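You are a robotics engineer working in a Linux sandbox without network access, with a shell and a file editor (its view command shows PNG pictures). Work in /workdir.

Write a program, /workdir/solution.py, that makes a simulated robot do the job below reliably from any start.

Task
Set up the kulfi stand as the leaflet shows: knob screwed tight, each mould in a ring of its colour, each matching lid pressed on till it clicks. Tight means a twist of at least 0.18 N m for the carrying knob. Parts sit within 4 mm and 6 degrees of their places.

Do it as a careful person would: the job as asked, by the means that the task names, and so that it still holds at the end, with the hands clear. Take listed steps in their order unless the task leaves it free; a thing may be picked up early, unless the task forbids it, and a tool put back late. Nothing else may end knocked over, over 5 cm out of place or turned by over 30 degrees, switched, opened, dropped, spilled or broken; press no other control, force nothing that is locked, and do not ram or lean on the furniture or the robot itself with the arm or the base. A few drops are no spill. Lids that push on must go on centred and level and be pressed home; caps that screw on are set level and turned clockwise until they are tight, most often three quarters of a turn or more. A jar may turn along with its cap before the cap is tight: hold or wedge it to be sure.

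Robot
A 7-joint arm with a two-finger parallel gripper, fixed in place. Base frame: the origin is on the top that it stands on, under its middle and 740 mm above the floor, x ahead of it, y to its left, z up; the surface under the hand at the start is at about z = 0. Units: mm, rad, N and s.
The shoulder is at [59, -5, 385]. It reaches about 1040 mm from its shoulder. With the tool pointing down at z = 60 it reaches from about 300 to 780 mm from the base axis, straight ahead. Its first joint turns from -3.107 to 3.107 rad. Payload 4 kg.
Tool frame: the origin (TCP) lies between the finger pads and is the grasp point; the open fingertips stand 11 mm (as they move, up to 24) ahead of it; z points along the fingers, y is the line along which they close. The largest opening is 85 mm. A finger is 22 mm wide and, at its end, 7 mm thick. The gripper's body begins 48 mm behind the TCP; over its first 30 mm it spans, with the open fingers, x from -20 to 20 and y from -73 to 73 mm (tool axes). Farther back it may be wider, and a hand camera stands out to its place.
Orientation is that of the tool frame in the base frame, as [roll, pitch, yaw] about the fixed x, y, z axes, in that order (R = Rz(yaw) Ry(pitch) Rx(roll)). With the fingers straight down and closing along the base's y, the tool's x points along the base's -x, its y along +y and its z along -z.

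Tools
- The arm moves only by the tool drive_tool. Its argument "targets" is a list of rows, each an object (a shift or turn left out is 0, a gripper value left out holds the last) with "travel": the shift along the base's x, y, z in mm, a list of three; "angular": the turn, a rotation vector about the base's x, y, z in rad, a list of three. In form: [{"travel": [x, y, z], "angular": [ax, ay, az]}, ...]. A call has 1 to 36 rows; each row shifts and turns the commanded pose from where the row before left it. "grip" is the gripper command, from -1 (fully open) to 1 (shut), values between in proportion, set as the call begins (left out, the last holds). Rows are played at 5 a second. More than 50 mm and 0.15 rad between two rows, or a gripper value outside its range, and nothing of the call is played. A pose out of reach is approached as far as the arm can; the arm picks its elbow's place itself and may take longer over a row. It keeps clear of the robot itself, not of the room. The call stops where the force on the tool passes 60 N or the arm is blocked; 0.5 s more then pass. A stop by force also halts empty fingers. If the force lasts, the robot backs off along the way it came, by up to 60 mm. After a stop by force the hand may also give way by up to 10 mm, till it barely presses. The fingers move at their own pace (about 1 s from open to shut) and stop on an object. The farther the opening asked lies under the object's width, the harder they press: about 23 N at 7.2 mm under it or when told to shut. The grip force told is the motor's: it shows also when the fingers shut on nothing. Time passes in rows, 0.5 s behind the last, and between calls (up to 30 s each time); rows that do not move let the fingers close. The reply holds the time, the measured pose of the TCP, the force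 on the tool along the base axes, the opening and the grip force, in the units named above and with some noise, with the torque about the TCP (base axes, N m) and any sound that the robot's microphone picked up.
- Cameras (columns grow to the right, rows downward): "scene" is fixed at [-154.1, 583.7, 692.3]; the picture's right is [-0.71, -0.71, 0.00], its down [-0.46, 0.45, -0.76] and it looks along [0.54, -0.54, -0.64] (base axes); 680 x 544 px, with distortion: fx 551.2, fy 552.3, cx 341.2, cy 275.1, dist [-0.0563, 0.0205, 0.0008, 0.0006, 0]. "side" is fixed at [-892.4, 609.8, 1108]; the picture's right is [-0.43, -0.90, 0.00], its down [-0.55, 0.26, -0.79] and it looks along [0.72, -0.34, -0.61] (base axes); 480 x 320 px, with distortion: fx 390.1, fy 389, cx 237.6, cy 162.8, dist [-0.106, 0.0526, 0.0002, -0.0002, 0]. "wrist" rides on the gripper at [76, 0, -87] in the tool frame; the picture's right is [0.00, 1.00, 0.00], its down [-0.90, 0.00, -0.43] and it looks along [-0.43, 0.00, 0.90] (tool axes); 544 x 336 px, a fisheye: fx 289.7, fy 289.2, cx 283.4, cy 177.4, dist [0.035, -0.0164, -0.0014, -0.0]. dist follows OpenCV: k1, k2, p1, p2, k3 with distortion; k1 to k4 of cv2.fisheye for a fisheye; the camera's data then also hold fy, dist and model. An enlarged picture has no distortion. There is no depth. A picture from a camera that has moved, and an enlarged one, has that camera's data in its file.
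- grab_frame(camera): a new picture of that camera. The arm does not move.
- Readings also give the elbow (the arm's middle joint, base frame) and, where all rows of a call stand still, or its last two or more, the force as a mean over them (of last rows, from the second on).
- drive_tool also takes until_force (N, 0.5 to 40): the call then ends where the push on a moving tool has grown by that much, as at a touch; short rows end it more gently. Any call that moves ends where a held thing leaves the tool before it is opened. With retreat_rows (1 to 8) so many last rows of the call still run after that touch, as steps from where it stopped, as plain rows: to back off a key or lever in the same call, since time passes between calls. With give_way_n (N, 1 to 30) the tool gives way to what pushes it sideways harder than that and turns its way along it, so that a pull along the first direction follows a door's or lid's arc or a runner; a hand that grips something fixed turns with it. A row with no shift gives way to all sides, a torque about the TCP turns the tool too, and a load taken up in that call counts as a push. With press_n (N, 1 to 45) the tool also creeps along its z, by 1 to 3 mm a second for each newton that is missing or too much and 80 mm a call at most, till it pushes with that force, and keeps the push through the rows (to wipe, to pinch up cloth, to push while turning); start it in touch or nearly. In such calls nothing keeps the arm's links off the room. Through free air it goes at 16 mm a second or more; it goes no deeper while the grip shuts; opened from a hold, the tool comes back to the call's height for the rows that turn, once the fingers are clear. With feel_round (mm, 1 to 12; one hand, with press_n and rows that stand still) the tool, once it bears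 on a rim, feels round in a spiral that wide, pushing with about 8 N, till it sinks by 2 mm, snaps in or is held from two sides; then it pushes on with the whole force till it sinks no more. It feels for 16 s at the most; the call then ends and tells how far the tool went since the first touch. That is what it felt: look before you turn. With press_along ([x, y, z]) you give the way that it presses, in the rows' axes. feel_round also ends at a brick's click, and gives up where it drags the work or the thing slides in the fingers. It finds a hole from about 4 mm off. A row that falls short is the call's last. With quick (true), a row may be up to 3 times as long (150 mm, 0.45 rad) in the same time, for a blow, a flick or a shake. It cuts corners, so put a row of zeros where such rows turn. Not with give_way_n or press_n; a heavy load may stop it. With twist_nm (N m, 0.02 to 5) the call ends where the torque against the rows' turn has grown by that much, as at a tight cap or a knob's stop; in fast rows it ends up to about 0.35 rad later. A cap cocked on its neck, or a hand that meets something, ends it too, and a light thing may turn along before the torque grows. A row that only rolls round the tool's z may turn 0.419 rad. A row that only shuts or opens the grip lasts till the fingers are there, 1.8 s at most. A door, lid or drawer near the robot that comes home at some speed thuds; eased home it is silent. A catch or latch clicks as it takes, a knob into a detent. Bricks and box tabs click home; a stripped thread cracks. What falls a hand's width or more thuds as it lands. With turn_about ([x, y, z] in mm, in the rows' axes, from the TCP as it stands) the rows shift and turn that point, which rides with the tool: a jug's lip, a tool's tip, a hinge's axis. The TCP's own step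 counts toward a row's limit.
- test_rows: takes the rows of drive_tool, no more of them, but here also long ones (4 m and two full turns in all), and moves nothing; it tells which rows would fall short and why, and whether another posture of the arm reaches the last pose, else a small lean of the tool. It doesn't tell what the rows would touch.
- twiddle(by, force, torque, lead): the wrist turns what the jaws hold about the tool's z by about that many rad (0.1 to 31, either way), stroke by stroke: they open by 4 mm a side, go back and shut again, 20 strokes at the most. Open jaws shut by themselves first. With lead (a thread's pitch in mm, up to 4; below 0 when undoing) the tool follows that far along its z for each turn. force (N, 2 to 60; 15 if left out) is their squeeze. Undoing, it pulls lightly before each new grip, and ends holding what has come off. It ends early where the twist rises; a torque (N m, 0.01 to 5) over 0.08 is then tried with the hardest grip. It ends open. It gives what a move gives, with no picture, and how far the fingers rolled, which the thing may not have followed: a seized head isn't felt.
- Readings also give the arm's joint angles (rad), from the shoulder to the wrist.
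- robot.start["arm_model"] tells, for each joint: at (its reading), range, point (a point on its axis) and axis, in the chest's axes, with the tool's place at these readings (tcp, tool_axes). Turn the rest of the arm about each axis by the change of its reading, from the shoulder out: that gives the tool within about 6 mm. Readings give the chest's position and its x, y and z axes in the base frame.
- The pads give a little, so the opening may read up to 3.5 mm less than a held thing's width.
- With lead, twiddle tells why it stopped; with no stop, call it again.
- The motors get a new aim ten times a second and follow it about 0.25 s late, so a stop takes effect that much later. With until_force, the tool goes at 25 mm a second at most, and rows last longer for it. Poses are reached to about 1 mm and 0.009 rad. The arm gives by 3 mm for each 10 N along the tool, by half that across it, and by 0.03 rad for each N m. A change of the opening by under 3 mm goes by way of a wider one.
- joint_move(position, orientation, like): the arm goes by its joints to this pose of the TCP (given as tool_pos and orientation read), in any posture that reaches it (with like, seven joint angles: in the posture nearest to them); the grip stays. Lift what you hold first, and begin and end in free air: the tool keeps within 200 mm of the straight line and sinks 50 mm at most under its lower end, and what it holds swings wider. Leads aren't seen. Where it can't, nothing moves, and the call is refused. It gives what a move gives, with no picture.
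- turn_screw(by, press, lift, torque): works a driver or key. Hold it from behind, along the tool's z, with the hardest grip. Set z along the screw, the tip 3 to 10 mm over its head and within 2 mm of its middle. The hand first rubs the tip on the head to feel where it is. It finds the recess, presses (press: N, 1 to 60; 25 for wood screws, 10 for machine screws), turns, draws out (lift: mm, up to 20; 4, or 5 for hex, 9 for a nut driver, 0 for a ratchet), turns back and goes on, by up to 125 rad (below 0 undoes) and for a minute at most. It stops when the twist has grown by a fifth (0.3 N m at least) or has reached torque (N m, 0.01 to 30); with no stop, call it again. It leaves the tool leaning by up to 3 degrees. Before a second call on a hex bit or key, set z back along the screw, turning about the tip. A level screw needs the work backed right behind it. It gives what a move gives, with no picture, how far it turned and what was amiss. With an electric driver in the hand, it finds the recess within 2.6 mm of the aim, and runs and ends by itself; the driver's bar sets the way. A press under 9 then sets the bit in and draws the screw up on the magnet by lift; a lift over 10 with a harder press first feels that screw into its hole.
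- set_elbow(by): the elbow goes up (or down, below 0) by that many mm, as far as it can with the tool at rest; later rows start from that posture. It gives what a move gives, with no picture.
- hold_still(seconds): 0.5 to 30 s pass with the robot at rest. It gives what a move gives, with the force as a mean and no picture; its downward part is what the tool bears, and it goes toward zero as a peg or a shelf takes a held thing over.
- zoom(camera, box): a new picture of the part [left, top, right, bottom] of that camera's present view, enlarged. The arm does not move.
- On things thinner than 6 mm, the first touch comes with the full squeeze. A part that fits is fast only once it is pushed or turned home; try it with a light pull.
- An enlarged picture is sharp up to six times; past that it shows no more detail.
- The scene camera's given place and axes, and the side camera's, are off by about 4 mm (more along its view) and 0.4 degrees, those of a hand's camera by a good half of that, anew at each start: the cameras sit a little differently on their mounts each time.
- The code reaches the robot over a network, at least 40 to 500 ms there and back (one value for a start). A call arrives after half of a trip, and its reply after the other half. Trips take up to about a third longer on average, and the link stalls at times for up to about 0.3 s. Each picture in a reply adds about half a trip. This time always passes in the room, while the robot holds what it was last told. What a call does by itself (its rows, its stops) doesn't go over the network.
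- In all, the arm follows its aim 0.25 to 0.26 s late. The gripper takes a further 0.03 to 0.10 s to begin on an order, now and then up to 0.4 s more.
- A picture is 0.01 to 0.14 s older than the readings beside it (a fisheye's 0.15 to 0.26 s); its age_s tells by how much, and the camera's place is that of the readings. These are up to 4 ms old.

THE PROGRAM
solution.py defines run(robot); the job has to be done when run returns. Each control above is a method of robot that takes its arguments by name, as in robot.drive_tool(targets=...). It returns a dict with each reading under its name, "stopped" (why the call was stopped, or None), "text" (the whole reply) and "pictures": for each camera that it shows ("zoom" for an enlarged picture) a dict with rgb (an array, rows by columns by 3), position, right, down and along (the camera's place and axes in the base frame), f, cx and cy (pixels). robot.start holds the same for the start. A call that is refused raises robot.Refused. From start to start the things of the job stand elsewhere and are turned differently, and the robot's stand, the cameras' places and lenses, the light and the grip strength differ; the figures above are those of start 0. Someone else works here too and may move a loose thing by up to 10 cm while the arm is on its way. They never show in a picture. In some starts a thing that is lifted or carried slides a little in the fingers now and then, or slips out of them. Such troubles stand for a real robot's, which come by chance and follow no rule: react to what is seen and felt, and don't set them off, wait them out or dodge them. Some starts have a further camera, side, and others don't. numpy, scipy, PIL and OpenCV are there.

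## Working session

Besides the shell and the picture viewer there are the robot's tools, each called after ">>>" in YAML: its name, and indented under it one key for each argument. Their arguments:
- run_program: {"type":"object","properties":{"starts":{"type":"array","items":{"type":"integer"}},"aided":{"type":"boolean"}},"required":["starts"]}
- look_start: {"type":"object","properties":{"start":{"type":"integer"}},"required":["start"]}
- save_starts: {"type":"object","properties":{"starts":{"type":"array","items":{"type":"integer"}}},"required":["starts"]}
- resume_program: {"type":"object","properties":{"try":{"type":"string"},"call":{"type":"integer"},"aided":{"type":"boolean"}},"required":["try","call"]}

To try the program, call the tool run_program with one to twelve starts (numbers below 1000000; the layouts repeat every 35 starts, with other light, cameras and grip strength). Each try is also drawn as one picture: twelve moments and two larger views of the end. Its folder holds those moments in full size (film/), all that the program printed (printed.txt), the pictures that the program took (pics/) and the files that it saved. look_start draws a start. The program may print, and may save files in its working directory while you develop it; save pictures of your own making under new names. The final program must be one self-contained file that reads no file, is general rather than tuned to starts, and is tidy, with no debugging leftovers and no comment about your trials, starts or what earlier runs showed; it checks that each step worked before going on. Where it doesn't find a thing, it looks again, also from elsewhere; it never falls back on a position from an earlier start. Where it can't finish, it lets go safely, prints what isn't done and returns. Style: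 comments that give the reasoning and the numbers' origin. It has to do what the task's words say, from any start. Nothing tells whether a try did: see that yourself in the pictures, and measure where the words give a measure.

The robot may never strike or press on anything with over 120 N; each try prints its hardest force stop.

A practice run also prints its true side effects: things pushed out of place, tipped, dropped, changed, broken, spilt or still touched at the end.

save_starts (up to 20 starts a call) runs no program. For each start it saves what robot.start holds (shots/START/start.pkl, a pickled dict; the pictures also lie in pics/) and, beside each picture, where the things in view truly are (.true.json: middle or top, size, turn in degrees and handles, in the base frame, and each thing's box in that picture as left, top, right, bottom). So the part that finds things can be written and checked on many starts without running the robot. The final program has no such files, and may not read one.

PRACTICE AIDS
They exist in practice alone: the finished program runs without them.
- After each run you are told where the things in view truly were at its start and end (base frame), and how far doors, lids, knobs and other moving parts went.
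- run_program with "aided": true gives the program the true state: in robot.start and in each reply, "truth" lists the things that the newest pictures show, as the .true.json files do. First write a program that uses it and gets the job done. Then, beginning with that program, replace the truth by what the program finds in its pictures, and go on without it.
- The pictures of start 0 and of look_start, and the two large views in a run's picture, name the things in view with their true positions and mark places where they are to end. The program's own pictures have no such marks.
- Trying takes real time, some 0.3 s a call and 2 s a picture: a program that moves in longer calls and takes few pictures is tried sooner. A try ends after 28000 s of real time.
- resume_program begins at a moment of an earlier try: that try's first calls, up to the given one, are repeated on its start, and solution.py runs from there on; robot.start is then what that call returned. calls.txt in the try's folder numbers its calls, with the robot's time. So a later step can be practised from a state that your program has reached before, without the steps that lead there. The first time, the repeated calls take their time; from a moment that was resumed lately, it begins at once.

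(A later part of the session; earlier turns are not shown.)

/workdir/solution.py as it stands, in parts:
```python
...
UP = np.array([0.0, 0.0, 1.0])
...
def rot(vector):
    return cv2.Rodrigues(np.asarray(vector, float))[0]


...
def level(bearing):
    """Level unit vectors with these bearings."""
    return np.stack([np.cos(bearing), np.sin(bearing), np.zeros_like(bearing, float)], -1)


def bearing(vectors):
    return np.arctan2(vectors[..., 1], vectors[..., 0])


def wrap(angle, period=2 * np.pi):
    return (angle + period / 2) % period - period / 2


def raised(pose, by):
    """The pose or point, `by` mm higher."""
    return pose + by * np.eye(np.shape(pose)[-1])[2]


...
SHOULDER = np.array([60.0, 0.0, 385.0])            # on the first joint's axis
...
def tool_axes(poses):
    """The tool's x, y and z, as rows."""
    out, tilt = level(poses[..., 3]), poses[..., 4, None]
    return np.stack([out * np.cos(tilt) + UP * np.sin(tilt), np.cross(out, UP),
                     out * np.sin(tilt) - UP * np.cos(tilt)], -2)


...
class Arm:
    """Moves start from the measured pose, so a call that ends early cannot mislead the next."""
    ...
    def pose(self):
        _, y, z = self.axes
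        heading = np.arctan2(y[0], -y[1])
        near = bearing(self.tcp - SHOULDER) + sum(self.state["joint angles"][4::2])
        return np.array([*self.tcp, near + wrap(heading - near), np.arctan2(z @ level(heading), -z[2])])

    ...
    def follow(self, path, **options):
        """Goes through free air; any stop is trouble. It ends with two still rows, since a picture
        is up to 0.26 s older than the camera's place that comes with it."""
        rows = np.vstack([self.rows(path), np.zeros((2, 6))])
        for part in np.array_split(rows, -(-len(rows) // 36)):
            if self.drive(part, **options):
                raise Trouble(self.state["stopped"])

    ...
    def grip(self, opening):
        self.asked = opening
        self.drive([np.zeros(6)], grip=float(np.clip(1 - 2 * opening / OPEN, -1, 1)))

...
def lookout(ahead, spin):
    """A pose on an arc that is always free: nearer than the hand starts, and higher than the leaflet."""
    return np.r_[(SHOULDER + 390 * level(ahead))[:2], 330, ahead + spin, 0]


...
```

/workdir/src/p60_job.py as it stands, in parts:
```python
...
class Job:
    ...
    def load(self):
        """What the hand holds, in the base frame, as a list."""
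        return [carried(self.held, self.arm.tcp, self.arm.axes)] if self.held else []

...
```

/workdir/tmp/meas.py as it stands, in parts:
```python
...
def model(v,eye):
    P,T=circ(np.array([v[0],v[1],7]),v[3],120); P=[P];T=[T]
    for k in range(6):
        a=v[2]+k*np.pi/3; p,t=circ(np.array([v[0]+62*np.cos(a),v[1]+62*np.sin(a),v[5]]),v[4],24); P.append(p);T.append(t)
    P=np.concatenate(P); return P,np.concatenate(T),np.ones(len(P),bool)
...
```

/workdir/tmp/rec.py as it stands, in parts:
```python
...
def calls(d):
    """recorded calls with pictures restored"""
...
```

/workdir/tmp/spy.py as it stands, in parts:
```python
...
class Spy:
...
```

```bash
cd /workdir; sed -n 341,661p src/p60_job.py; cat tmp/spy.py
```

```text
        else:
            raise Trouble(f"the {part} does not stay put")
        self.lose(part)
        above = raised(pose, max(2 * part.middle[2] - part.lowest + 8 + fingertip(arm.asked) - pose[2], 15))
        arm.follow([above], until_force=6)
        arm.settle(above, within=1.2)
        if arm.shift(pose[:3] - arm.tcp, until_force=6):
            raise Trouble(f"the fingers touched something beside the {part}")
        self.shut_on(part)
        self.lost.remove(part)
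        bench.failed.pop()
        self.tries = 0
        on_stand = norm((part.middle - bench.stand.at)[:2]) < STAND.radius + 25
        self.rise(arm.tcp[2] + max(100 * on_stand - part.lowest, 18))

    def shut_on(self, part):
        self.arm.grip(0)
        if abs(self.arm.state["opening"] + 1 - part.kind.width) > 4:    # the pads give by up to 3.5 mm
            raise Trouble(f"the {part} is not between the fingers")
        self.held = in_hand(part, self.arm.tcp, self.arm.axes)

    def slipped(self):
        return self.held and self.arm.state["opening"] < self.held.kind.width / 2

    def check_hold(self):
        if self.slipped():
            raise Trouble(f"the {self.held} slipped out of the fingers")

    def let_go(self):
        (part,), self.held = self.load(), None
        self.arm.grip(part.kind.width + RELEASE)
        return part

    def open_spots(self, radius):
        """Spots between the stand and where the parts were: the most open first, at a handy reach."""
        bench = self.bench
        spots = np.linspace(bench.stand.at, self.table, 12)[3:].reshape(-1, 3)
        spots = np.concatenate([spots, (spots + np.roll(spots, 1, 0)) / 2])
        room = np.min([bench.room_distance(spots + 20 * UP) - 30, robot_distance(spots + 60 * UP) - 30,
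                       *(t.distance(spots + 5 * UP) for t in bench.things())], 0) - radius
        comfort = np.minimum(room, 70) - 0.3 * np.maximum(np.abs(norm((spots - SHOULDER)[:, :2]) - 480) - 90, 0)
        order = np.argsort(0.03 * norm(spots - self.arm.tcp) - comfort)
        return spots[order[room[order] > 12][:40:4]]

    def set_down(self):
        """Sets the held part down on the table, so that it can be gripped anew: upright, or else on its
        side, a quarter turn from upright. Of the ways to do so it takes that with the best next grip."""
        arm, bench, held, kind = self.arm, self.bench, self.held, self.held.kind
        options = []
        for lean in (0, np.copysign(kind.lying, upright_tilt(held.axes[2])))[:1 if kind is RACK else 2]:
            low = held.leaning(lean, 0, np.zeros(3))
            for spot in self.open_spots(max(kind.radius, kind.height * (lean != 0))):
                # It is aimed 6 mm high, in case a fingertip comes down first.
                poses = placings(held, Thing(kind, raised(spot, low.at[2] - low.lowest + 6)), lean=lean)
                for group in np.array_split(poses, 5 if lean else 1):
                    merit, pose = bench.best(group, kind.width + RELEASE, arm.pose[3])
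                    if merit > -np.inf:
                        options.append((merit, pose, carried(held, raised(pose[:3], -6), tool_axes(pose))))
            if options:
                break
        else:
            raise Trouble(f"there is no room to set the {held} down")
        options = sorted(options, key=lambda option: -option[0])[:14 if lean else 4]
        merit, pose, part = max(options, key=lambda option: option[0] + max(self.best_grip(option[2])[0], -99))
        log('set down', held, lean, part.at, merit, pose)  # dev
        bench.failed.append(pose)
        self.travel(raised(pose, 20))
        arm.shift(-40 * UP, until_force=3)
        self.check_hold()
        bench.failed.pop()
        part = self.let_go()
        (self.lost if lean else bench.loose).append(part if lean else Thing(kind, part.at * [1, 1, 0], rot(part.turn * UP).T, part.colour))
        self.rise(HOVER + 20)

    # ---- putting in

    def sight(self):
        """Brings the held part over its place and measures both. Returns the pose that seats it, and the goal."""
        arm, bench, kind = self.arm, self.bench, self.held.kind
        for _ in range(4):
            merit, pose, goal = self.best_place(self.held, arm.pose[3])
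            log('place', goal, goal and goal.at, 'merit %.1f' % merit, pose)  # dev
            if merit == -np.inf:
                return None, None
            bench.failed.append(pose)
            # Clear of the post and the moulds; a lid is held aside, over the knob, to show the rim.
            aside = np.r_[-25 * level(pose[3]), 0, 0]
            self.travel(raised(pose + aside, 146 - kind.seat) if kind is LID else raised(pose, 104 - kind.seat))
            self.check_hold()
            view = self.picture(self.load() + bench.built)
            self.measure_held(view)
            share, built = self.fit_stand([view])
            log('   stand', built[0].at, '%.1f %.2f' % (np.degrees(built[0].turn), share), 'truth', truth(self, built[0]))  # dev
            if share < 0.45:
                self.locate_stand([self.picture()])
            else:
                bench.built = built
            for k, mould in enumerate(bench.built):
                if kind is LID and mould.kind is MOULD and norm((mould.at - goal.at)[:2]) < 10:
                    bench.built[k] = self.measure_fitted([view], mould, 0.1) or mould
            now = min(self.places(self.held), key=lambda place: norm(place.at - goal.at))
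            poses = placings(self.held, now, [pose[3]])
            near = norm((poses[0] - pose) * [1, 1, 0, 50, 100]) < 15
            if near and bench.best(poses, kind.width + RELEASE, 0)[0] > -np.inf:
                return poses[0], now
            bench.failed.pop()
        raise Trouble("the stand does not stay put")

    def insert(self, pose, kind):
        """Lowers the held part into its place by touch. Returns whether it clicked."""
        arm = self.arm
        above = raised(pose, kind.entry + 3 - kind.seat)
        arm.follow([raised(pose, arm.tcp[2] - pose[2]), above], until_force=6)
        arm.settle(above, self.held.at)
        arm.sounds = ""
        touched = arm.shift((pose[2] - 6 - arm.tcp[2]) * UP, until_force=4)
        self.check_hold()
        if arm.tcp[2] - pose[2] > 3 and "snap" not in arm.sounds:    # it bears on a rim
            log('   feel at %.1f' % (arm.tcp[2] - pose[2]))  # dev
            arm.drive(np.zeros((3, 6)), press_n=10, feel_round=4, press_along=[0, 0, -1])
        if kind is LID and touched and arm.tcp[2] - pose[2] < 5 and "snap" not in arm.sounds:
            arm.shift(-8 * UP, until_force=15)    # at about 17 N it would slide in the fingers
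        self.check_hold()
        log('   inserted %.1f' % (self.load()[0].at[2] - kind.seat), arm.sounds)  # dev
        clicked = kind is LID and "snap" in arm.sounds
        if not clicked and not (touched and arm.tcp[2] - pose[2] < 3):
            raise Trouble(f"the {self.held} did not go home")
        return clicked

    def put_in(self):
        """Puts the held part on the stand. False if that cannot be done with this grip."""
        arm, bench, kind = self.arm, self.bench, self.held.kind
        pose, goal = self.sight()
        if goal is None:
            return False
        clicked = self.insert(pose, kind)
        bench.failed.pop()
        if kind is KNOB:
            bench.built.append(goal)
            self.screw_down()
        else:
            self.let_go()
            self.accept(goal, [], clicked)
        return True

    def look_at_stand(self):
        """A close picture of the stand from above, where the hand has just let go."""
        bench = self.bench
        self.rise(max(thing.at[2] + thing.kind.height for thing in bench.built[:1] + bench.built[-1:]) + 75)
        views = [self.picture(bench.built)]
        self.locate_stand(views)
        return views

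    def accept(self, part, views, clicked):
        """Takes a part to be in its place, if the pictures agree; with none given, it takes one."""
        bench = self.bench
        bench.built.append(part)
        try:
            views = views or self.look_at_stand()
            found = self.measure_fitted(views, bench.built[-1], 2.5)
            log('   done', part, 'clicked', clicked, 'truth', truth(self, found or part, True))  # dev
            if not found and not clicked:
                raise Trouble(f"the {part} is not to be seen in its place")
            if part.kind is RACK:
                self.ring_colours = ring_colours(views, bench.built[-1], bench.loose)
            if part.kind is MOULD:
                bench.built[-1] = self.measure_fitted(views, bench.built[-1], 0.1) or bench.built[-1]
            if part.kind is LID and not clicked:
                self.press(bench.built[-1])
        except Trouble:
            self.lose(bench.built[-1])
            raise

    def press(self, lid):
        """Presses a lid that has not clicked with the shut fingers."""
        arm = self.arm
        arm.grip(0)
        poses = with_tilt(bearing(lid.at - SHOULDER) + HEADINGS, 0)
        poses[:, :3] = lid.world(UP * (LID.height + fingertip(0) + 12))
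        merit, pose = self.bench.best(poses, 0, arm.pose[3])
        if merit == -np.inf:
            raise Trouble(f"there is no room to press the {lid}")
        self.travel(pose)
        arm.settle(pose, within=1)
        arm.sounds = ""
        arm.shift(-24 * UP, until_force=25)
        log('   pressed', arm.tcp[2] - pose[2] + 12, arm.sounds)  # dev
        if "snap" not in arm.sounds and abs(arm.tcp[2] - pose[2] + 12) > 1.5:
            raise Trouble(f"the {lid} does not click")
        self.rise(pose[2] + 50)

    def screw_down(self):
        """Turns the knob on its thread clockwise, stroke by stroke, until it is tight."""
        arm, bench, turned = self.arm, self.bench, 0.0
        knob = bench.built[-1]
        ahead = bearing(knob.at - SHOULDER)
        while not self.tight:
            if turned > 9 * 2 * np.pi:    # the thread takes about six turns
                self.lose(bench.built[-1])
                raise Trouble("the knob does not get tight")
            if not self.held:
                pose = np.r_[grips(knob, 0)[0, :3], ahead + 1.8, 0]
                if norm(pose[:3] - arm.tcp) > 10:
                    arm.grip(KNOB.width + APPROACH)
                    self.travel(raised(pose, 50))
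                    arm.follow([pose], until_force=6)
                else:
                    arm.follow([np.r_[pose[:3], arm.pose[3], 0]])
                    arm.roll(pose[3] - arm.pose[3])
                    arm.raise_elbow()
                arm.settle(pose, within=1)
                self.shut_on(knob)
            try:
                # The last turns are slow, so that the stop comes in time.
                pace, start = 0.3 if turned < 4.5 * 2 * np.pi and self.tries else 0.1, arm.pose
                rows = [[0, 0, -PITCH * pace / (2 * np.pi), 0, 0, -pace]] * min(int((start[3] - ahead + 1.8) / pace), 36)
                axis = self.load()[0].world(UP * KNOB.grip_z) - arm.tcp
                if rows and arm.drive(rows, twist_nm=0.12, turn_about=axis.tolist()):
                    self.check_hold()
                    self.tight = self.tighten()
                turned += max(start[3] - arm.pose[3], 0.5)
                log('   turned %.2f' % (turned / 2 / np.pi), truth(self, knob, True))  # dev
            finally:
                part = self.let_go()
            knob = replace(knob, at=np.r_[part.world(UP * KNOB.grip_z)[:2], part.at[2]])
        bench.built[-1] = replace(bench.built[-1], at=raised(bench.stand.at, RACK.seat + RACK.height))
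        if not self.measure_fitted(self.look_at_stand(), bench.built[-1], 2.5):
            print("the knob is tight, but it does not seem to sit on the rack")

    def tighten(self):
        """Turns on in small steps until the wrist feels the torque asked for."""
        arm, felt = self.arm, []
        for step in range(14):
            felt.append(arm.state["wrist_torque"][2])
            if step and min(felt[-2:]) > TIGHT:
                log('   tight', felt)  # dev
                return True
            # A light press helps the table to hold the loose stand.
            arm.drive([[0, 0, -0.4 * (arm.state["force"][2] < 5), 0, 0, -0.04]])
        log('   not tight', felt)  # dev
        return False

    # ---- the whole

    def recover(self):
        """After trouble: frees the hand, lifts it by touch and finds the stand again."""
        arm = self.arm
        if not self.held and arm.asked == 0:
            arm.grip(arm.state["opening"] + RELEASE)
        arm.shift(np.clip(180 - arm.tcp[2], 1, 100) * UP, until_force=10)
        if self.slipped():
            print(f"the {self.held} was dropped")
            self.lost += self.load()
            self.held = None
        if arm.twisted:
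            self.unwind()
        if self.table:
            self.locate_stand([self.picture() for _ in self.go_round(self.bench.stand.at, 230)])
        self.upset = False

    def to_do(self):
        """The kinds of part not yet on the stand, one entry for each part, in the leaflet's order."""
        built = [thing.kind for thing in self.bench.built] if self.bench else []
        return [kind for kind in PARTS for _ in range(kind.count - built.count(kind))]

    def step(self):
        if self.upset:
            self.recover()
        elif not self.table:
            self.survey()
        elif self.held:
            self.tries += 1
            if self.tries > 3 or not self.put_in():
                self.set_down()
        elif self.lost:
            self.search(self.lost[0])
        elif KNOB not in self.to_do() and not self.tight:
            self.tries = 0
            self.screw_down()
        else:
            # A part that has fallen comes first, else the nearest that can be gripped well.
            parts = sorted((thing for thing in self.bench.loose if thing.kind is self.to_do()[0]),
                           key=lambda thing: (thing.standing, norm(thing.at - self.bench.stand.at)))
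            merits = {}
            for part in parts:
                merits[part] = self.best_grip(part)[0] + 80 * (not part.standing)
                if merits[part] > 8:
                    break
            self.pick(max(merits, key=merits.get))

    def leave(self):
        """Puts down what is still held and takes the hand away."""
        if self.held and not self.slipped():
            try:
                self.set_down()
            except Trouble:
                self.arm.shift(-self.arm.tcp[2] * UP, until_force=3)
                self.let_go()
        self.rise(280)


def run(robot):
    robot = Spy(robot)  # dev
    job = Job(robot)
    robot.job = job  # dev
    left, idle = len(job.to_do()), 0
    # Even a part that has to be searched out and turned over twice takes only a dozen steps.
    while job.to_do() and idle < 30:
        try:
            job.step()
        except (Trouble, robot.Refused) as trouble:
            print(f"{trouble}; looking again")
            print('   at call', robot.n); log('TROUBLE', trouble)  # dev
            job.upset = True
        left, idle = min(left, len(job.to_do())), 0 if len(job.to_do()) < left else idle + 1
    try:
        job.leave()
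    except (Trouble, robot.Refused) as trouble:
        print(f"the hand could not be taken away: {trouble}")
    undone = [kind.name for kind in job.to_do()] + ["tightening the knob"] * (not job.tight)
    print("not done: " + ", ".join(undone) if undone else "the stand is set up")

# ======== dev only
import pickle as _pickle
np.set_printoptions(precision=2, suppress=True, linewidth=200)
DROP = {}
_LOG = open('log.txt', 'w')
def log(*a): print(*a, file=_LOG, flush=True)
_SKIP = ('stopped','text','time','tool_pos','orientation','force','wrist_torque','opening','finger_force','joint angles','elbow',"joints allow a turn about the tool's z of",'chest position','chest axes','truth','pictures','arm_model','mean force')
class Spy:
    def __init__(s, robot):
        s.robot, s.start, s.Refused, s.n = robot, robot.start, robot.Refused, 0
        s.out = open('calls.pkl', 'wb'); s.truth = robot.start.get('truth'); s.keep('start', {}, robot.start)
    def keep(s, name, kw, r):
        q = dict(r); q['pictures'] = {c: {k: v for k, v in p.items() if k != 'rgb'} for c, p in (r.get('pictures') or {}).items()}
        _pickle.dump((name, kw, q), s.out); s.out.flush()
    busy, armed, dropped = False, None, 0
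    rng = np.random.default_rng()
    def inject(s, kw):
        job = s.job
        if s.busy: return
        if not job.held: s.armed = None; return
        if 'until_force' in kw or 'twist_nm' in kw or len(kw['targets']) < 7 or 'press_n' in kw: return
        if s.armed is None: s.armed = s.rng.random() < DROP.get(job.held.kind.name, 0) and s.dropped < 5
        if not s.armed: return
        s.busy, s.armed = True, False; s.dropped += 1
        k = int(s.rng.integers(1, len(kw['targets']) - 1))
        r = s.drive_tool(targets=kw['targets'][:k])
        y = Rotation.from_euler('xyz', r['orientation']).as_matrix()[:, 1]
        if r['tool_pos'][2] - job.held.kind.height > 40:
            tilt = s.rng.uniform(-0.3, 0.5 if job.held.kind is not LID else 1.2) * (job.held.kind is not RACK)
            s.drive_tool(targets=[{'angular': (y * tilt / 9).tolist()}] * 9)
        s.drive_tool(targets=[{}], grip=1 - 2 * (r['opening'] + 14) / 85)
        s.drive_tool(targets=[{}] * 5)
        r = dict(s.drive_tool(targets=[{}], grip=1.0)); r['stopped'] = 'INJECTED DROP of ' + str(job.held) + ' at ' + str(r['tool_pos'])
        s.busy = False
        return r
    def __getattr__(s, name):
        def call(**kw):
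            if name == 'drive_tool' and DROP and (r := s.inject(kw)): return r
            r = getattr(s.robot, name)(**kw); s.n += 1; s.keep(name, kw, r)
            if r.get('truth'): s.truth = r['truth']
            o = {k: v for k, v in kw.items() if k != 'targets'}
            if 'targets' in kw: o['n'] = len(kw['targets']); o['d'] = np.round(np.sum([t['travel'] for t in kw['targets']], 0), 1).tolist()
            if 'tool_pos' in r and name not in ('zoom', 'grab_frame'):
                log(f'#{s.n}', name, o, 't', r['time'], r['tool_pos'], 'F', r['force'], 'Mz', r['wrist_torque'][2], 'w', r['opening'], 'q', np.round(r['joint angles'], 1), r['stopped'] or '', {k: v for k, v in r.items() if k not in _SKIP and k not in str(r['stopped'])} or '')
            else: log(f'#{s.n}', name, o, r['text'][:200] if name == 'test_rows' else '')
            return r
        return call

_NAME={'kulfi stand':'stand','spacer tube':'spacer','ring rack':'rack','carrying knob':'knob','kulfi mould':'mould','mould lid':'lid'}
def truth(job, thing, full=False):
    T=[t for t in (job.robot.truth or []) if _NAME.get(t['name'])==thing.kind.name]
    if not T: return None
    t=min(T,key=lambda t:norm(t['centre']-thing.middle)); e=np.round(thing.middle-t['centre'],1).tolist()
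    if thing.kind.name in('stand','rack'): e.append(round(float(np.degrees(wrap(thing.turn-np.radians(t['yaw']),SIXTH))),1))
    return (e,{k:v for k,v in t.items() if k not in('name','size','box')}) if full else e
def report(job):
    job.robot.truth=job.robot.start.get('truth'); log('   errors',[(str(t),truth(job,t) and truth(job,t)[:2]) for t in job.bench.things()])
```

```bash
cd /workdir; cat tmp/exp.py; cat tmp/lg.sh; ls runs; ls runs/021*start13 | head; grep -n "joint_move" runs/0*/log.txt | cut -c1-420 | head -30
```

```text
def run(robot):
    robot = Spy(robot); arm = Arm(robot); home = arm.pose
    def show(tag):
        s = arm.state
        T = [(np.array(t['centre']).astype(int).tolist(), t['tilt']) for t in s.get('truth', []) if abs(t['centre'][0] - 435) < 8]
        print(tag, s['time'], s['tool_pos'], s['force'], s.get('heard'), T, s['stopped'], {k: v for k, v in s.items() if k not in _SKIP})
    p = home.copy(); p[:2] += (-1.5, 2); arm.follow([p]); arm.settle(p, within=0.3)
    arm.shift(-17 * UP, until_force=3); show('touch')
    arm.drive([np.zeros(6)] * 3, press_n=10, feel_round=4); show('feel')
    arm.drive([np.zeros(6)] * 2); show('after')
#!/bin/bash
# lg.sh run from to [width]: compact log between call numbers
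awk -v a=$2 -v b=$3 '/^#[0-9]+ /{n=substr($1,2)+0} n>=a&&n<=b' /workdir/runs/$1/log.txt | grep -v recognise | sed -e 's/drive_tool //' -e "s/{'camera': 'wrist'.*//" -e "s/'turn_about': \[[^]]*\], //" -e "s/\('grip': -\?[01]\.[0-9][0-9]\)[0-9]*/\1/" -e "s/'d': \[0.0, 0.0, 0.0\]//" -e "s/'//g" -e "s/ q \[[^]]*\]//" -e "s/; the commanded pose is now the measured one//" | cut -c1-${4:-200}
003_start0
004_start14
005_start14
006_start14
007_start14
008_start14
009_start14
010_start14
011_start10
011_start22
011_start8
012_start10
012_start13
012_start14
012_start22
012_start23
012_start34
013_start10
013_start12
013_start13
013_start16
013_start2
013_start22
013_start32
013_start34
014_start14
015_start14
016_start14
017_start14
017_start16
017_start2
017_start8
018_start2
019_start2
020_start0
020_start10
020_start13
020_start16
020_start22
020_start3
020_start32
020_start8
021_start10
021_start13
021_start16
021_start22
021_start34
021_start8
calls.pkl
calls.txt
film
film.png
log.txt
pics
printed.txt
solution.py
runs/020_start10/log.txt:2:#2 joint_move {'position': [457.5, 7.3, 364.4], 'orientation': [3.138, 0.0, 2.023], 'like': [np.float64(0.021111727771019335), 0.3, 0, 1.7, 0, 1.1, np.float64(2.0)]} t 6.6 [457.0, 7.3, 364.0] F [0.1, 0.1, -0.8] Mz 0.03 w 85.4 q [ 0.   0.3 -0.   1.7  0.   1.2  2. ]  
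runs/020_start16/log.txt:2:#2 joint_move {'position': [457.5, -35.0, 364.7], 'orientation': [-3.14, 0.002, 1.916], 'like': [np.float64(-0.08552025701802096), 0.3, 0, 1.7, 0, 1.1, np.float64(2.0)]} t 10.4 [457.6, -35.4, 364.7] F [0.4, -1.1, 0.0] Mz -0.01 w 85.3 q [-0.1  0.3 -0.   1.7  0.   1.2  2. ]  
runs/021_start10/log.txt:3:#3 joint_move {'position': [464.1, 6.5, 300.3], 'orientation': [3.142, -0.449, 0.022], 'like': [0.021111727771019335, 0.2, 0, 2.25, 0, 0.25, 0]} t 8.9 [463.7, 6.4, 300.4] F [-0.1, 0.0, 0.5] Mz -0.03 w 85.4 q [-0.   0.1 -0.   2.2 -0.   0.3  0. ]  
runs/021_start16/log.txt:3:#3 joint_move {'position': [465.2, -33.8, 298.8], 'orientation': [3.141, -0.449, -0.085], 'like': [-0.08552025701802096, 0.2, 0, 2.25, 0, 0.25, 0]} t 15.0 [465.0, -33.6, 298.9] F [0.1, 0.5, 0.1] Mz 0.01 w 85.3 q [-0.   0.1  0.1  2.2 -0.   0.3  0. ]  
```

```bash
cd /workdir; grep -n "" runs/021_start13/log.txt | grep -v recognise | awk -F'#' '{n=$2+0} n>=352 && n<=376' | cut -c1-330; cat runs/021_start13/printed.txt | head -20; cat runs/021_start10/printed.txt | head; python3 - <<'E'
import pickle
s=pickle.load(open('shots/0/start.pkl','rb'))
for j in s['arm_model'].items(): print(j)
E
```

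```text
601:#352 drive_tool {'n': 22, 'd': [-20.4, 8.0, -23.2]} t 637.8 [602.2, -194.7, 245.2] F [0.4, -0.1, -0.6] Mz 0.0 w 85.3 q [-0.4  0.8 -0.2  1.2  0.2  1.1 -0.1]  
602:#353 grab_frame {'camera': 'wrist'} 
603:#354 drive_tool {'n': 18, 'd': [27.6, -10.9, 1.0]} t 642.3 [628.6, -204.9, 245.7] F [0.4, -0.1, -0.1] Mz 0.01 w 85.3 q [-0.6  0.9 -0.6  1.1  0.5  1.3  1.6]  
604:#355 grab_frame {'camera': 'wrist'} 
608:#356 drive_tool {'n': 5, 'd': [-42.6, -36.6, -22.2]} t 645.6 [586.5, -240.9, 223.6] F [0.0, 0.1, 0.4] Mz 0.0 w 85.3 q [-0.7  0.9 -0.6  1.2  0.5  1.2  1.6]  
609:#357 zoom {'camera': 'wrist', 'box': [272, 70, 414, 211]} 
610:#358 drive_tool {'n': 18, 'd': [-25.0, 10.6, -9.7]} t 650.2 [560.4, -230.9, 214.6] F [0.4, -0.9, 0.4] Mz 0.01 w 85.3 q [-0.5  0.8 -0.2  1.4  0.1  1.  -0.1]  
611:#359 zoom {'camera': 'wrist', 'box': [208, 0, 355, 97]} 
612:#360 drive_tool {'n': 21, 'd': [25.6, -10.6, -5.5]} t 655.5 [586.5, -241.8, 209.6] F [0.0, -0.1, -1.0] Mz 0.01 w 85.3 q [-0.3  0.8  0.3  1.3 -0.3  1.1 -1.7]  
613:#361 zoom {'camera': 'wrist', 'box': [150, 72, 293, 216]} 
616:#362 drive_tool {'grip': -0.5058823529411764, 'n': 1, 'd': [0.0, 0.0, 0.0]} t 658.6 [586.4, -241.9, 209.5] F [-0.6, 0.2, -0.2] Mz 0.0 w 64.4 q [-0.3  0.8  0.3  1.3 -0.3  1.1 -1.7]  
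618:#363 drive_tool {'n': 21, 'd': [57.8, -21.7, -84.5]} t 664.1 [644.8, -263.9, 123.8] F [0.6, 0.2, -0.5] Mz -0.01 w 64.4 q [ 0.2  1.   0.7  1.8  0.5 -0.2 -1.3]  
619:#364 grab_frame {'camera': 'wrist'} 
622:#365 drive_tool {'until_force': 6, 'n': 5, 'd': [0.6, 0.3, -82.7]} t 668.8 [644.9, -263.1, 41.1] F [-0.4, -0.4, 0.2] Mz 0.01 w 64.4 q [ 0.2  1.2  0.7  1.8  0.4 -0.3 -1.3]  
623:#366 drive_tool {'until_force': 6, 'n': 1, 'd': [0.5, -0.5, -15.0]} t 670.0 [646.9, -263.4, 26.2] F [0.2, 0.6, -0.2] Mz 0.03 w 64.4 q [ 0.2  1.3  0.7  1.8  0.4 -0.3 -1.3]  
624:#367 drive_tool {'grip': 1.0, 'n': 1, 'd': [0.0, 0.0, 0.0]} t 671.8 [646.4, -263.7, 26.5] F [-0.2, -0.4, -0.1] Mz 0.01 w 45.8 q [ 0.2  1.3  0.7  1.8  0.4 -0.3 -1.3]  
625:#368 drive_tool {'n': 3, 'd': [0.0, 0.0, 18.0]} t 673.1 [646.4, -263.8, 44.3] F [0.1, 0.0, -1.2] Mz 0.01 w 45.8 q [ 0.2  1.2  0.7  1.8  0.4 -0.3 -1.3]  
627:#369 drive_tool {'n': 18, 'd': [-268.3, 117.6, 128.2]} t 677.5 [376.5, -146.7, 173.0] F [-0.2, 0.5, 0.1] Mz 0.01 w 45.8 q [-0.3  1.   1.1  2.   1.9 -1.7  0. ]  
628:#370 set_elbow {'by': 300} t 680.2 [376.7, -146.6, 172.6] F [0.2, 1.0, 0.3] Mz 0.0 w 45.8 q [-0.9  0.7  0.1  2.   2.3 -1.  -0.4]  {'out of reach, approached as far as the arm can': 'row 1'}
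629:#371 drive_tool {'n': 15, 'd': [50.8, -23.5, 127.4]} t 684.8 [427.1, -171.5, 299.6] F [-0.4, -0.1, 0.2] Mz -0.02 w 45.8 q [ 0.3  0.1  0.9  2.3  2.7 -0.4 -2.7]  
631:#372 drive_tool {'until_force': 10, 'n': 1, 'd': [0.0, 0.0, 1.0]} t 685.8 [428.0, -170.4, 300.7] F [-0.2, -0.7, -0.4] Mz -0.02 w 45.8 q [ 0.3  0.1  0.9  2.3  2.7 -0.4 -2.7]  
632:#373 drive_tool {'n': 3, 'd': [-0.5, 0.2, -0.7]} t 687.1 [426.8, -171.7, 300.5] F [0.5, 0.1, -0.8] Mz 0.02 w 45.8 q [ 0.4  0.1  0.9  2.3  2.7 -0.4 -2.7]  
634:#374 drive_tool {'until_force': 10, 'n': 1, 'd': [0.0, 0.0, 1.0]} t 688.1 [426.9, -171.6, 300.6] F [-0.3, -0.7, -0.4] Mz -0.02 w 45.8 q [ 0.4  0.1  0.9  2.3  2.7 -0.4 -2.7]  
635:#375 drive_tool {'n': 3, 'd': [-0.0, 0.0, -0.6]} t 689.4 [426.8, -171.6, 300.5] F [-0.6, 0.0, -0.6] Mz 0.02 w 45.8 q [ 0.4  0.2  1.   2.3  2.7 -0.4 -2.7]  
637:#376 drive_tool {'until_force': 10, 'n': 1, 'd': [0.0, 0.0, 1.0]} t 690.5 [427.3, -170.8, 301.6] F [-0.2, 0.3, 1.1] Mz 0.04 w 45.8 q [ 0.5  0.2  1.   2.3  2.7 -0.4 -2.6]  
the pink lid is not between the fingers; looking again
   at call 340
it found no way there; nothing moved; looking again
   at call 371
it found no way there; nothing moved; looking again
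   at call 373
it found no way there; nothing moved; looking again
   at call 375
it found no way there; nothing moved; looking again
   at call 377
it found no way there; nothing moved; looking again
   at call 379
it found no way there; nothing moved; looking again
   at call 381
it found no way there; nothing moved; looking again
   at call 383
it found no way there; nothing moved; looking again
   at call 385
it found no way there; nothing moved; looking again
   at call 387
the black knob is not between the fingers; looking again
   at call 77
out of reach, approached as far as the arm can; looking again
   at call 114
it found no way there; nothing moved; looking again
   at call 117
it found no way there; nothing moved; looking again
   at call 120
it found no way there; nothing moved; looking again
   at call 123
('at', [-0.23195, 0.62029, -0.84614, 1.5694, 0.49096, 1.17653, 2.4281])
('range', [[-3.05433, 3.05433], [-2.19911, 2.19911], [-3.05433, 3.05433], [0.03491, 2.53073], [-3.05433, 3.05433], [-2.04204, 2.04204], [-3.05433, 3.05433]])
('point', [[60.0, 0.0, -128.3], [58.8, -5.2, 0.0], [176.3, -39.6, 171.2], [292.5, -62.7, 345.2], [435.2, 68.3, 267.9], [509.0, 132.5, 227.2], [508.9, 132.6, 59.7]])
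('axis', [[0.0, 0.0, 1.0], [0.2299, 0.9732, 0.0], [-0.5657, 0.1336, -0.8137], [-0.4405, 0.7852, 0.4352], [-0.6978, -0.6045, 0.3842], [-0.6548, 0.7558, -0.0001], [0.0, 0.0001, 1.0]])
('slides', [False, False, False, False, False, False, False])
('tcp', [508.9, 132.6, -82.3])
('tool_axes', [[-1.0, -0.0004, 0.0], [-0.0004, 1.0, -0.0001], [0.0, -0.0001, -1.0]])
```

```bash
cd /workdir; cat > tmp/exp.py <<'E'
def fk(model, q):
    pts, axs, at = np.array(model['point']), np.array(model['axis']), np.array(model['at'])
    R, t = np.eye(3), np.zeros(3)
    for p, a, d in zip(pts, axs, np.array(q) - at):
        r = rot(a * d); t = t + R @ (p - r @ p); R = R @ r
    return R @ model['tcp'] + t + [0, 0, 385], R @ np.array(model['tool_axes']).T
def run(robot):
    robot = Spy(robot); arm = Arm(robot); model = robot.start['arm_model']
    def jm(tag, q=None, pose=None, like=None):
        if pose is None:
            p, R = fk(model, q); like = q
        else:
            p, R = pose[:3], tool_axes(pose).T
        try:
            kw = dict(position=p.tolist(), orientation=Rotation.from_matrix(R).as_euler('xyz').tolist())
            if like is not None: kw['like'] = [float(x) for x in like]
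            arm.state = robot.joint_move(**kw)
            print(tag, 'ok', arm.state['time'], np.round(arm.state['tool_pos']), np.round(arm.state['joint angles'], 2))
            return True
        except robot.Refused as e:
            print(tag, 'REFUSED', e, np.round(p))
    plain = lambda a: [a, 0.2, 0, 2.25, 0, 0.25, 0]
    for tw in ([0.3, 0.1, 0.9, 2.3, 2.7, -0.4, -2.7], [0.5, 0.2, 1.0, 2.3, 2.7, -0.4, -2.6], [-0.9, 0.3, -0.7, 2.0, -2.8, -0.8, 2.0], [1.3, 0.2, 1.6, 2.0, 0, 0.8, 0]):
        print('---', tw)
        arm.follow([lookout(-0.4, 0) + np.r_[15 * level(-0.4) - 30 * UP, 0, 0.45]])
        if not jm('twist', tw): continue
        ahead = bearing(arm.tcp - SHOULDER)
        if jm('same pose', pose=arm.pose, like=plain(ahead)): continue
        if jm('higher', pose=raised(arm.pose, 40), like=plain(ahead)): continue
        if jm('lookout', pose=lookout(ahead, 0), like=[ahead, 0.2, 0, 1.9, 0, 1.0, 0]): continue
        if jm('lower', pose=raised(arm.pose, -60), like=plain(ahead)): continue
        if jm('no like', pose=lookout(ahead, 0)): continue
E
cat src/p*.py tmp/spy.py tmp/exp.py > solution.py
```

```text
(no output)
```

>>> run_program:
  starts: [13]
  aided: true

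```text
start 13: the program ran to its end; ended at 80 s after 12 calls; force stops 0; side effects: none; picture: runs/022_start13/film.png
truly, at the start (base frame, mm): kulfi stand middle [345.0, -69.0, 44.0], turned -35.0 degrees; spacer tube middle [154.0, -141.0, 18.0], turned 170.0 degrees; ring rack middle [248.0, 175.0, 15.0], turned 16.0 degrees; kulfi mould middle [810.0, -43.0, 40.0], turned 114.0 degrees; kulfi mould middle [374.0, -453.0, 40.0], turned 165.0 degrees; kulfi mould middle [450.0, 94.0, 40.0], turned 140.0 degrees; kulfi mould middle [204.0, -252.0, 40.0], turned -36.0 degrees; kulfi mould middle [571.0, -58.0, 40.0], turned -112.0 degrees; kulfi mould middle [617.0, -112.0, 40.0], turned -28.0 degrees; carrying knob middle [537.0, -163.0, 29.0], turned -158.0 degrees; mould lid middle [717.0, -51.0, 7.0], turned -40.0 degrees; mould lid middle [539.0, -256.0, 7.0], turned -78.0 degrees; mould lid middle [644.0, -212.0, 7.0], turned 169.0 degrees; mould lid middle [469.0, -377.0, 7.0], turned -59.0 degrees; mould lid middle [418.0, -204.0, 7.0], turned -36.0 degrees; mould lid middle [316.0, -290.0, 7.0], turned -112.0 degrees
truly, at the end (base frame, mm): kulfi stand middle [345.0, -69.0, 44.0], turned -35.0 degrees; spacer tube middle [154.0, -141.0, 18.0], turned 170.0 degrees; ring rack middle [248.0, 175.0, 15.0], turned 16.0 degrees; kulfi mould middle [810.0, -43.0, 40.0], turned 114.0 degrees; kulfi mould middle [374.0, -453.0, 40.0], turned 165.0 degrees; kulfi mould middle [450.0, 94.0, 40.0], turned 140.0 degrees; kulfi mould middle [204.0, -252.0, 40.0], turned -36.0 degrees; kulfi mould middle [571.0, -58.0, 40.0], turned -112.0 degrees; kulfi mould middle [617.0, -112.0, 40.0], turned -28.0 degrees; carrying knob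 middle [537.0, -163.0, 29.0], turned -158.0 degrees; mould lid middle [717.0, -51.0, 7.0], turned -40.0 degrees; mould lid middle [539.0, -256.0, 7.0], turned -78.0 degrees; mould lid middle [644.0, -212.0, 7.0], turned 169.0 degrees; mould lid middle [469.0, -377.0, 7.0], turned -59.0 degrees; mould lid middle [418.0, -204.0, 7.0], turned -36.0 degrees; mould lid middle [316.0, -290.0, 7.0], turned -112.0 degrees
--- [0.3, 0.1, 0.9, 2.3, 2.7, -0.4, -2.7]
twist ok 16.5 [ 401. -172.  297.] [ 0.37  0.1   0.98  2.31  2.68 -0.4  -2.67]
same pose ok 25.6 [ 401. -171.  297.] [-0.42  0.09  0.03  2.28  0.05  0.35 -0.09]
--- [0.5, 0.2, 1.0, 2.3, 2.7, -0.4, -2.6]
twist ok 37.0 [ 410. -142.  276.] [ 0.54  0.21  1.06  2.3   2.65 -0.4  -2.54]
same pose ok 45.8 [ 411. -142.  275.] [-0.54  0.15 -0.13  2.27 -0.06  0.36  0.16]
--- [-0.9, 0.3, -0.7, 2.0, -2.8, -0.8, 2.0]
twist ok 58.5 [ 417. -137.  294.] [-0.92  0.3  -0.73  2.   -2.78 -0.8   1.98]
same pose ok 67.7 [ 417. -138.  293.] [ 0.23  0.29  0.66  1.99 -0.12  0.84 -0.68]
--- [1.3, 0.2, 1.6, 2.0, 0, 0.8, 0]
twist ok 74.7 [ 447. -106.  382.] [ 1.31  0.18  1.59  2.    0.03  0.8  -0.04]
same pose ok 79.6 [ 447. -106.  382.] [-0.08  0.02  0.19  1.99  0.01  0.78 -0.05]
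```

```bash
cd /workdir; python3 - <<'E'
s=open('tmp/exp.py').read()
i=s.index("    for tw in (")
s=s[:i]+'''    a = bearing(np.array([539, -256, 0]) - SHOULDER)
    arm.follow([lookout(a, 0)]); arm.grip(64)
    p = np.array([539, -256, 22, a, 0.]); arm.follow([raised(p, 100)]); arm.follow([p], until_force=6); arm.grip(0); print(arm.state['opening'])
    arm.follow([raised(p, 200)])
    for tw in ([0.3, 0.1, 0.9, 2.3, 2.7, -0.4, -2.7], [0.33, 0.14, 0.9, 2.26, 2.72, -0.42, -2.7], [-0.9, 0.3, -0.7, 2.0, -2.8, -0.8, 2.0]):
        print('---', tw)
        arm.follow([lookout(-0.4, 0) + np.r_[15 * level(-0.4) - 30 * UP, 0, 0.45]])
        if not jm('twist', tw): continue
        arm.follow([np.array([427.1, -171.5, 299.6, arm.pose[3] + wrap(bearing(arm.tcp - SHOULDER) - arm.pose[3]), 0.45])]); print(arm.pose, arm.state['joint angles'], arm.state['opening'])
        ahead = bearing(arm.tcp - SHOULDER)
        if jm('same pose', pose=arm.pose, like=plain(ahead)): continue
        if jm('higher', pose=raised(arm.pose, 40), like=plain(ahead)): continue
        if jm('lookout', pose=lookout(ahead, 0), like=[ahead, 0.2, 0, 1.9, 0, 1.0, 0]): continue
        if jm('lower', pose=raised(arm.pose, -60), like=plain(ahead)): continue
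        if jm('no like', pose=lookout(ahead, 0)): continue
'''
open('tmp/exp.py','w').write(s)
E
cat src/p*.py tmp/spy.py tmp/exp.py > solution.py; python3 - <<'E'
import pickle
f=open('/workdir/runs/021_start13/calls.pkl','rb')
n=0
while True:
    try: name,kw,r=pickle.load(f)
    except EOFError: break
    if n in (371,): print(name,{k:v for k,v in r.items() if k not in('truth','pictures')})
    n+=1
E
sed -n 368,378p runs/021_start13/calls.txt | cut -c1-400
```

```text
drive_tool {'stopped': None, 'text': "time: 684.8\ntool_pos: [427.1, -171.5, 299.6]\norientation: [3.14, -0.449, -0.43]\nforce: [-0.4, -0.1, 0.2]\nmean force: [-0.14, 0.14, 0.46]\nwrist_torque: [0.0, -0.02, -0.02]\nopening: 45.8\nfinger_force: 25.0\njoint angles: [0.337, 0.143, 0.88, 2.265, 2.721, -0.361, -2.698]\nelbow: [123.1, 13.3, 801.0]\njoints allow a turn about the tool's z of: [1.222, -6.109]\nchest position: [0.0, -0.2, 384.9]\nchest axes: [[1.0, 0.0, 0.0], [0.0, 1.0, 0.0], [0.0, 0.0, 1.0]]", 'time': 684.8, 'tool_pos': [427.1, -171.5, 299.6], 'orientation': [3.14, -0.449, -0.43], 'force': [-0.4, -0.1, 0.2], 'mean force': [-0.14, 0.14, 0.46], 'wrist_torque': [0.0, -0.02, -0.02], 'opening': 45.8, 'finger_force': 25.0, 'joint angles': [0.337, 0.143, 0.88, 2.265, 2.721, -0.361, -2.698], 'elbow': [123.1, 13.3, 801.0], "joints allow a turn about the tool's z of": [1.222, -6.109], 'chest position': [0.0, -0.2, 384.9], 'chest axes': [[1.0, 0.0, 0.0], [0.0, 1.0, 0.0], [0.0, 0.0, 1.0]]}
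368 673.1 s drive_tool
369 677.5 s drive_tool
370 680.2 s set_elbow
371 684.8 s drive_tool
372 685.8 s drive_tool
373 687.1 s drive_tool
374 688.1 s drive_tool
375 689.4 s drive_tool
376 690.5 s drive_tool
377 691.8 s drive_tool
378 692.8 s drive_tool
```

>>> run_program:
  starts: [13]
  aided: true

```text
start 13: the program ran to its end; ended at 25 s after 12 calls; force stops 0; side effects: kf lid1 is still touched; picture: runs/023_start13/film.png
truly, at the start (base frame, mm): kulfi stand middle [345.0, -69.0, 44.0], turned -35.0 degrees; spacer tube middle [154.0, -141.0, 18.0], turned 170.0 degrees; ring rack middle [248.0, 175.0, 15.0], turned 16.0 degrees; kulfi mould middle [810.0, -43.0, 40.0], turned 114.0 degrees; kulfi mould middle [374.0, -453.0, 40.0], turned 165.0 degrees; kulfi mould middle [450.0, 94.0, 40.0], turned 140.0 degrees; kulfi mould middle [204.0, -252.0, 40.0], turned -36.0 degrees; kulfi mould middle [571.0, -58.0, 40.0], turned -112.0 degrees; kulfi mould middle [617.0, -112.0, 40.0], turned -28.0 degrees; carrying knob middle [537.0, -163.0, 29.0], turned -158.0 degrees; mould lid middle [717.0, -51.0, 7.0], turned -40.0 degrees; mould lid middle [539.0, -256.0, 7.0], turned -78.0 degrees; mould lid middle [644.0, -212.0, 7.0], turned 169.0 degrees; mould lid middle [469.0, -377.0, 7.0], turned -59.0 degrees; mould lid middle [418.0, -204.0, 7.0], turned -36.0 degrees; mould lid middle [316.0, -290.0, 7.0], turned -112.0 degrees
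truly, at the end (base frame, mm): kulfi stand middle [345.0, -69.0, 44.0], turned -35.0 degrees; spacer tube middle [154.0, -141.0, 18.0], turned 170.0 degrees; ring rack middle [248.0, 175.0, 15.0], turned 16.0 degrees; kulfi mould middle [810.0, -43.0, 40.0], turned 114.0 degrees; kulfi mould middle [374.0, -453.0, 40.0], turned 165.0 degrees; kulfi mould middle [450.0, 94.0, 40.0], turned 140.0 degrees; kulfi mould middle [204.0, -252.0, 40.0], turned -36.0 degrees; kulfi mould middle [571.0, -58.0, 40.0], turned -112.0 degrees; kulfi mould middle [617.0, -112.0, 40.0], turned -28.0 degrees; carrying knob middle [537.0, -163.0, 29.0], turned -158.0 degrees; mould lid middle [717.0, -51.0, 7.0], turned -40.0 degrees; mould lid middle [440.0, -160.0, 287.0], turned -76.0 degrees; mould lid middle [644.0, -212.0, 7.0], turned 169.0 degrees; mould lid middle [469.0, -377.0, 7.0], turned -59.0 degrees; mould lid middle [418.0, -204.0, 7.0], turned -36.0 degrees; mould lid middle [316.0, -290.0, 7.0], turned -112.0 degrees
45.8
--- [0.3, 0.1, 0.9, 2.3, 2.7, -0.4, -2.7]
twist REFUSED it found no way there; nothing moved [ 401. -172.  297.]
--- [0.33, 0.14, 0.9, 2.26, 2.72, -0.42, -2.7]
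twist REFUSED it found no way there; nothing moved [ 415. -169.  297.]
--- [-0.9, 0.3, -0.7, 2.0, -2.8, -0.8, 2.0]
twist REFUSED it found no way there; nothing moved [ 418. -137.  294.]
```

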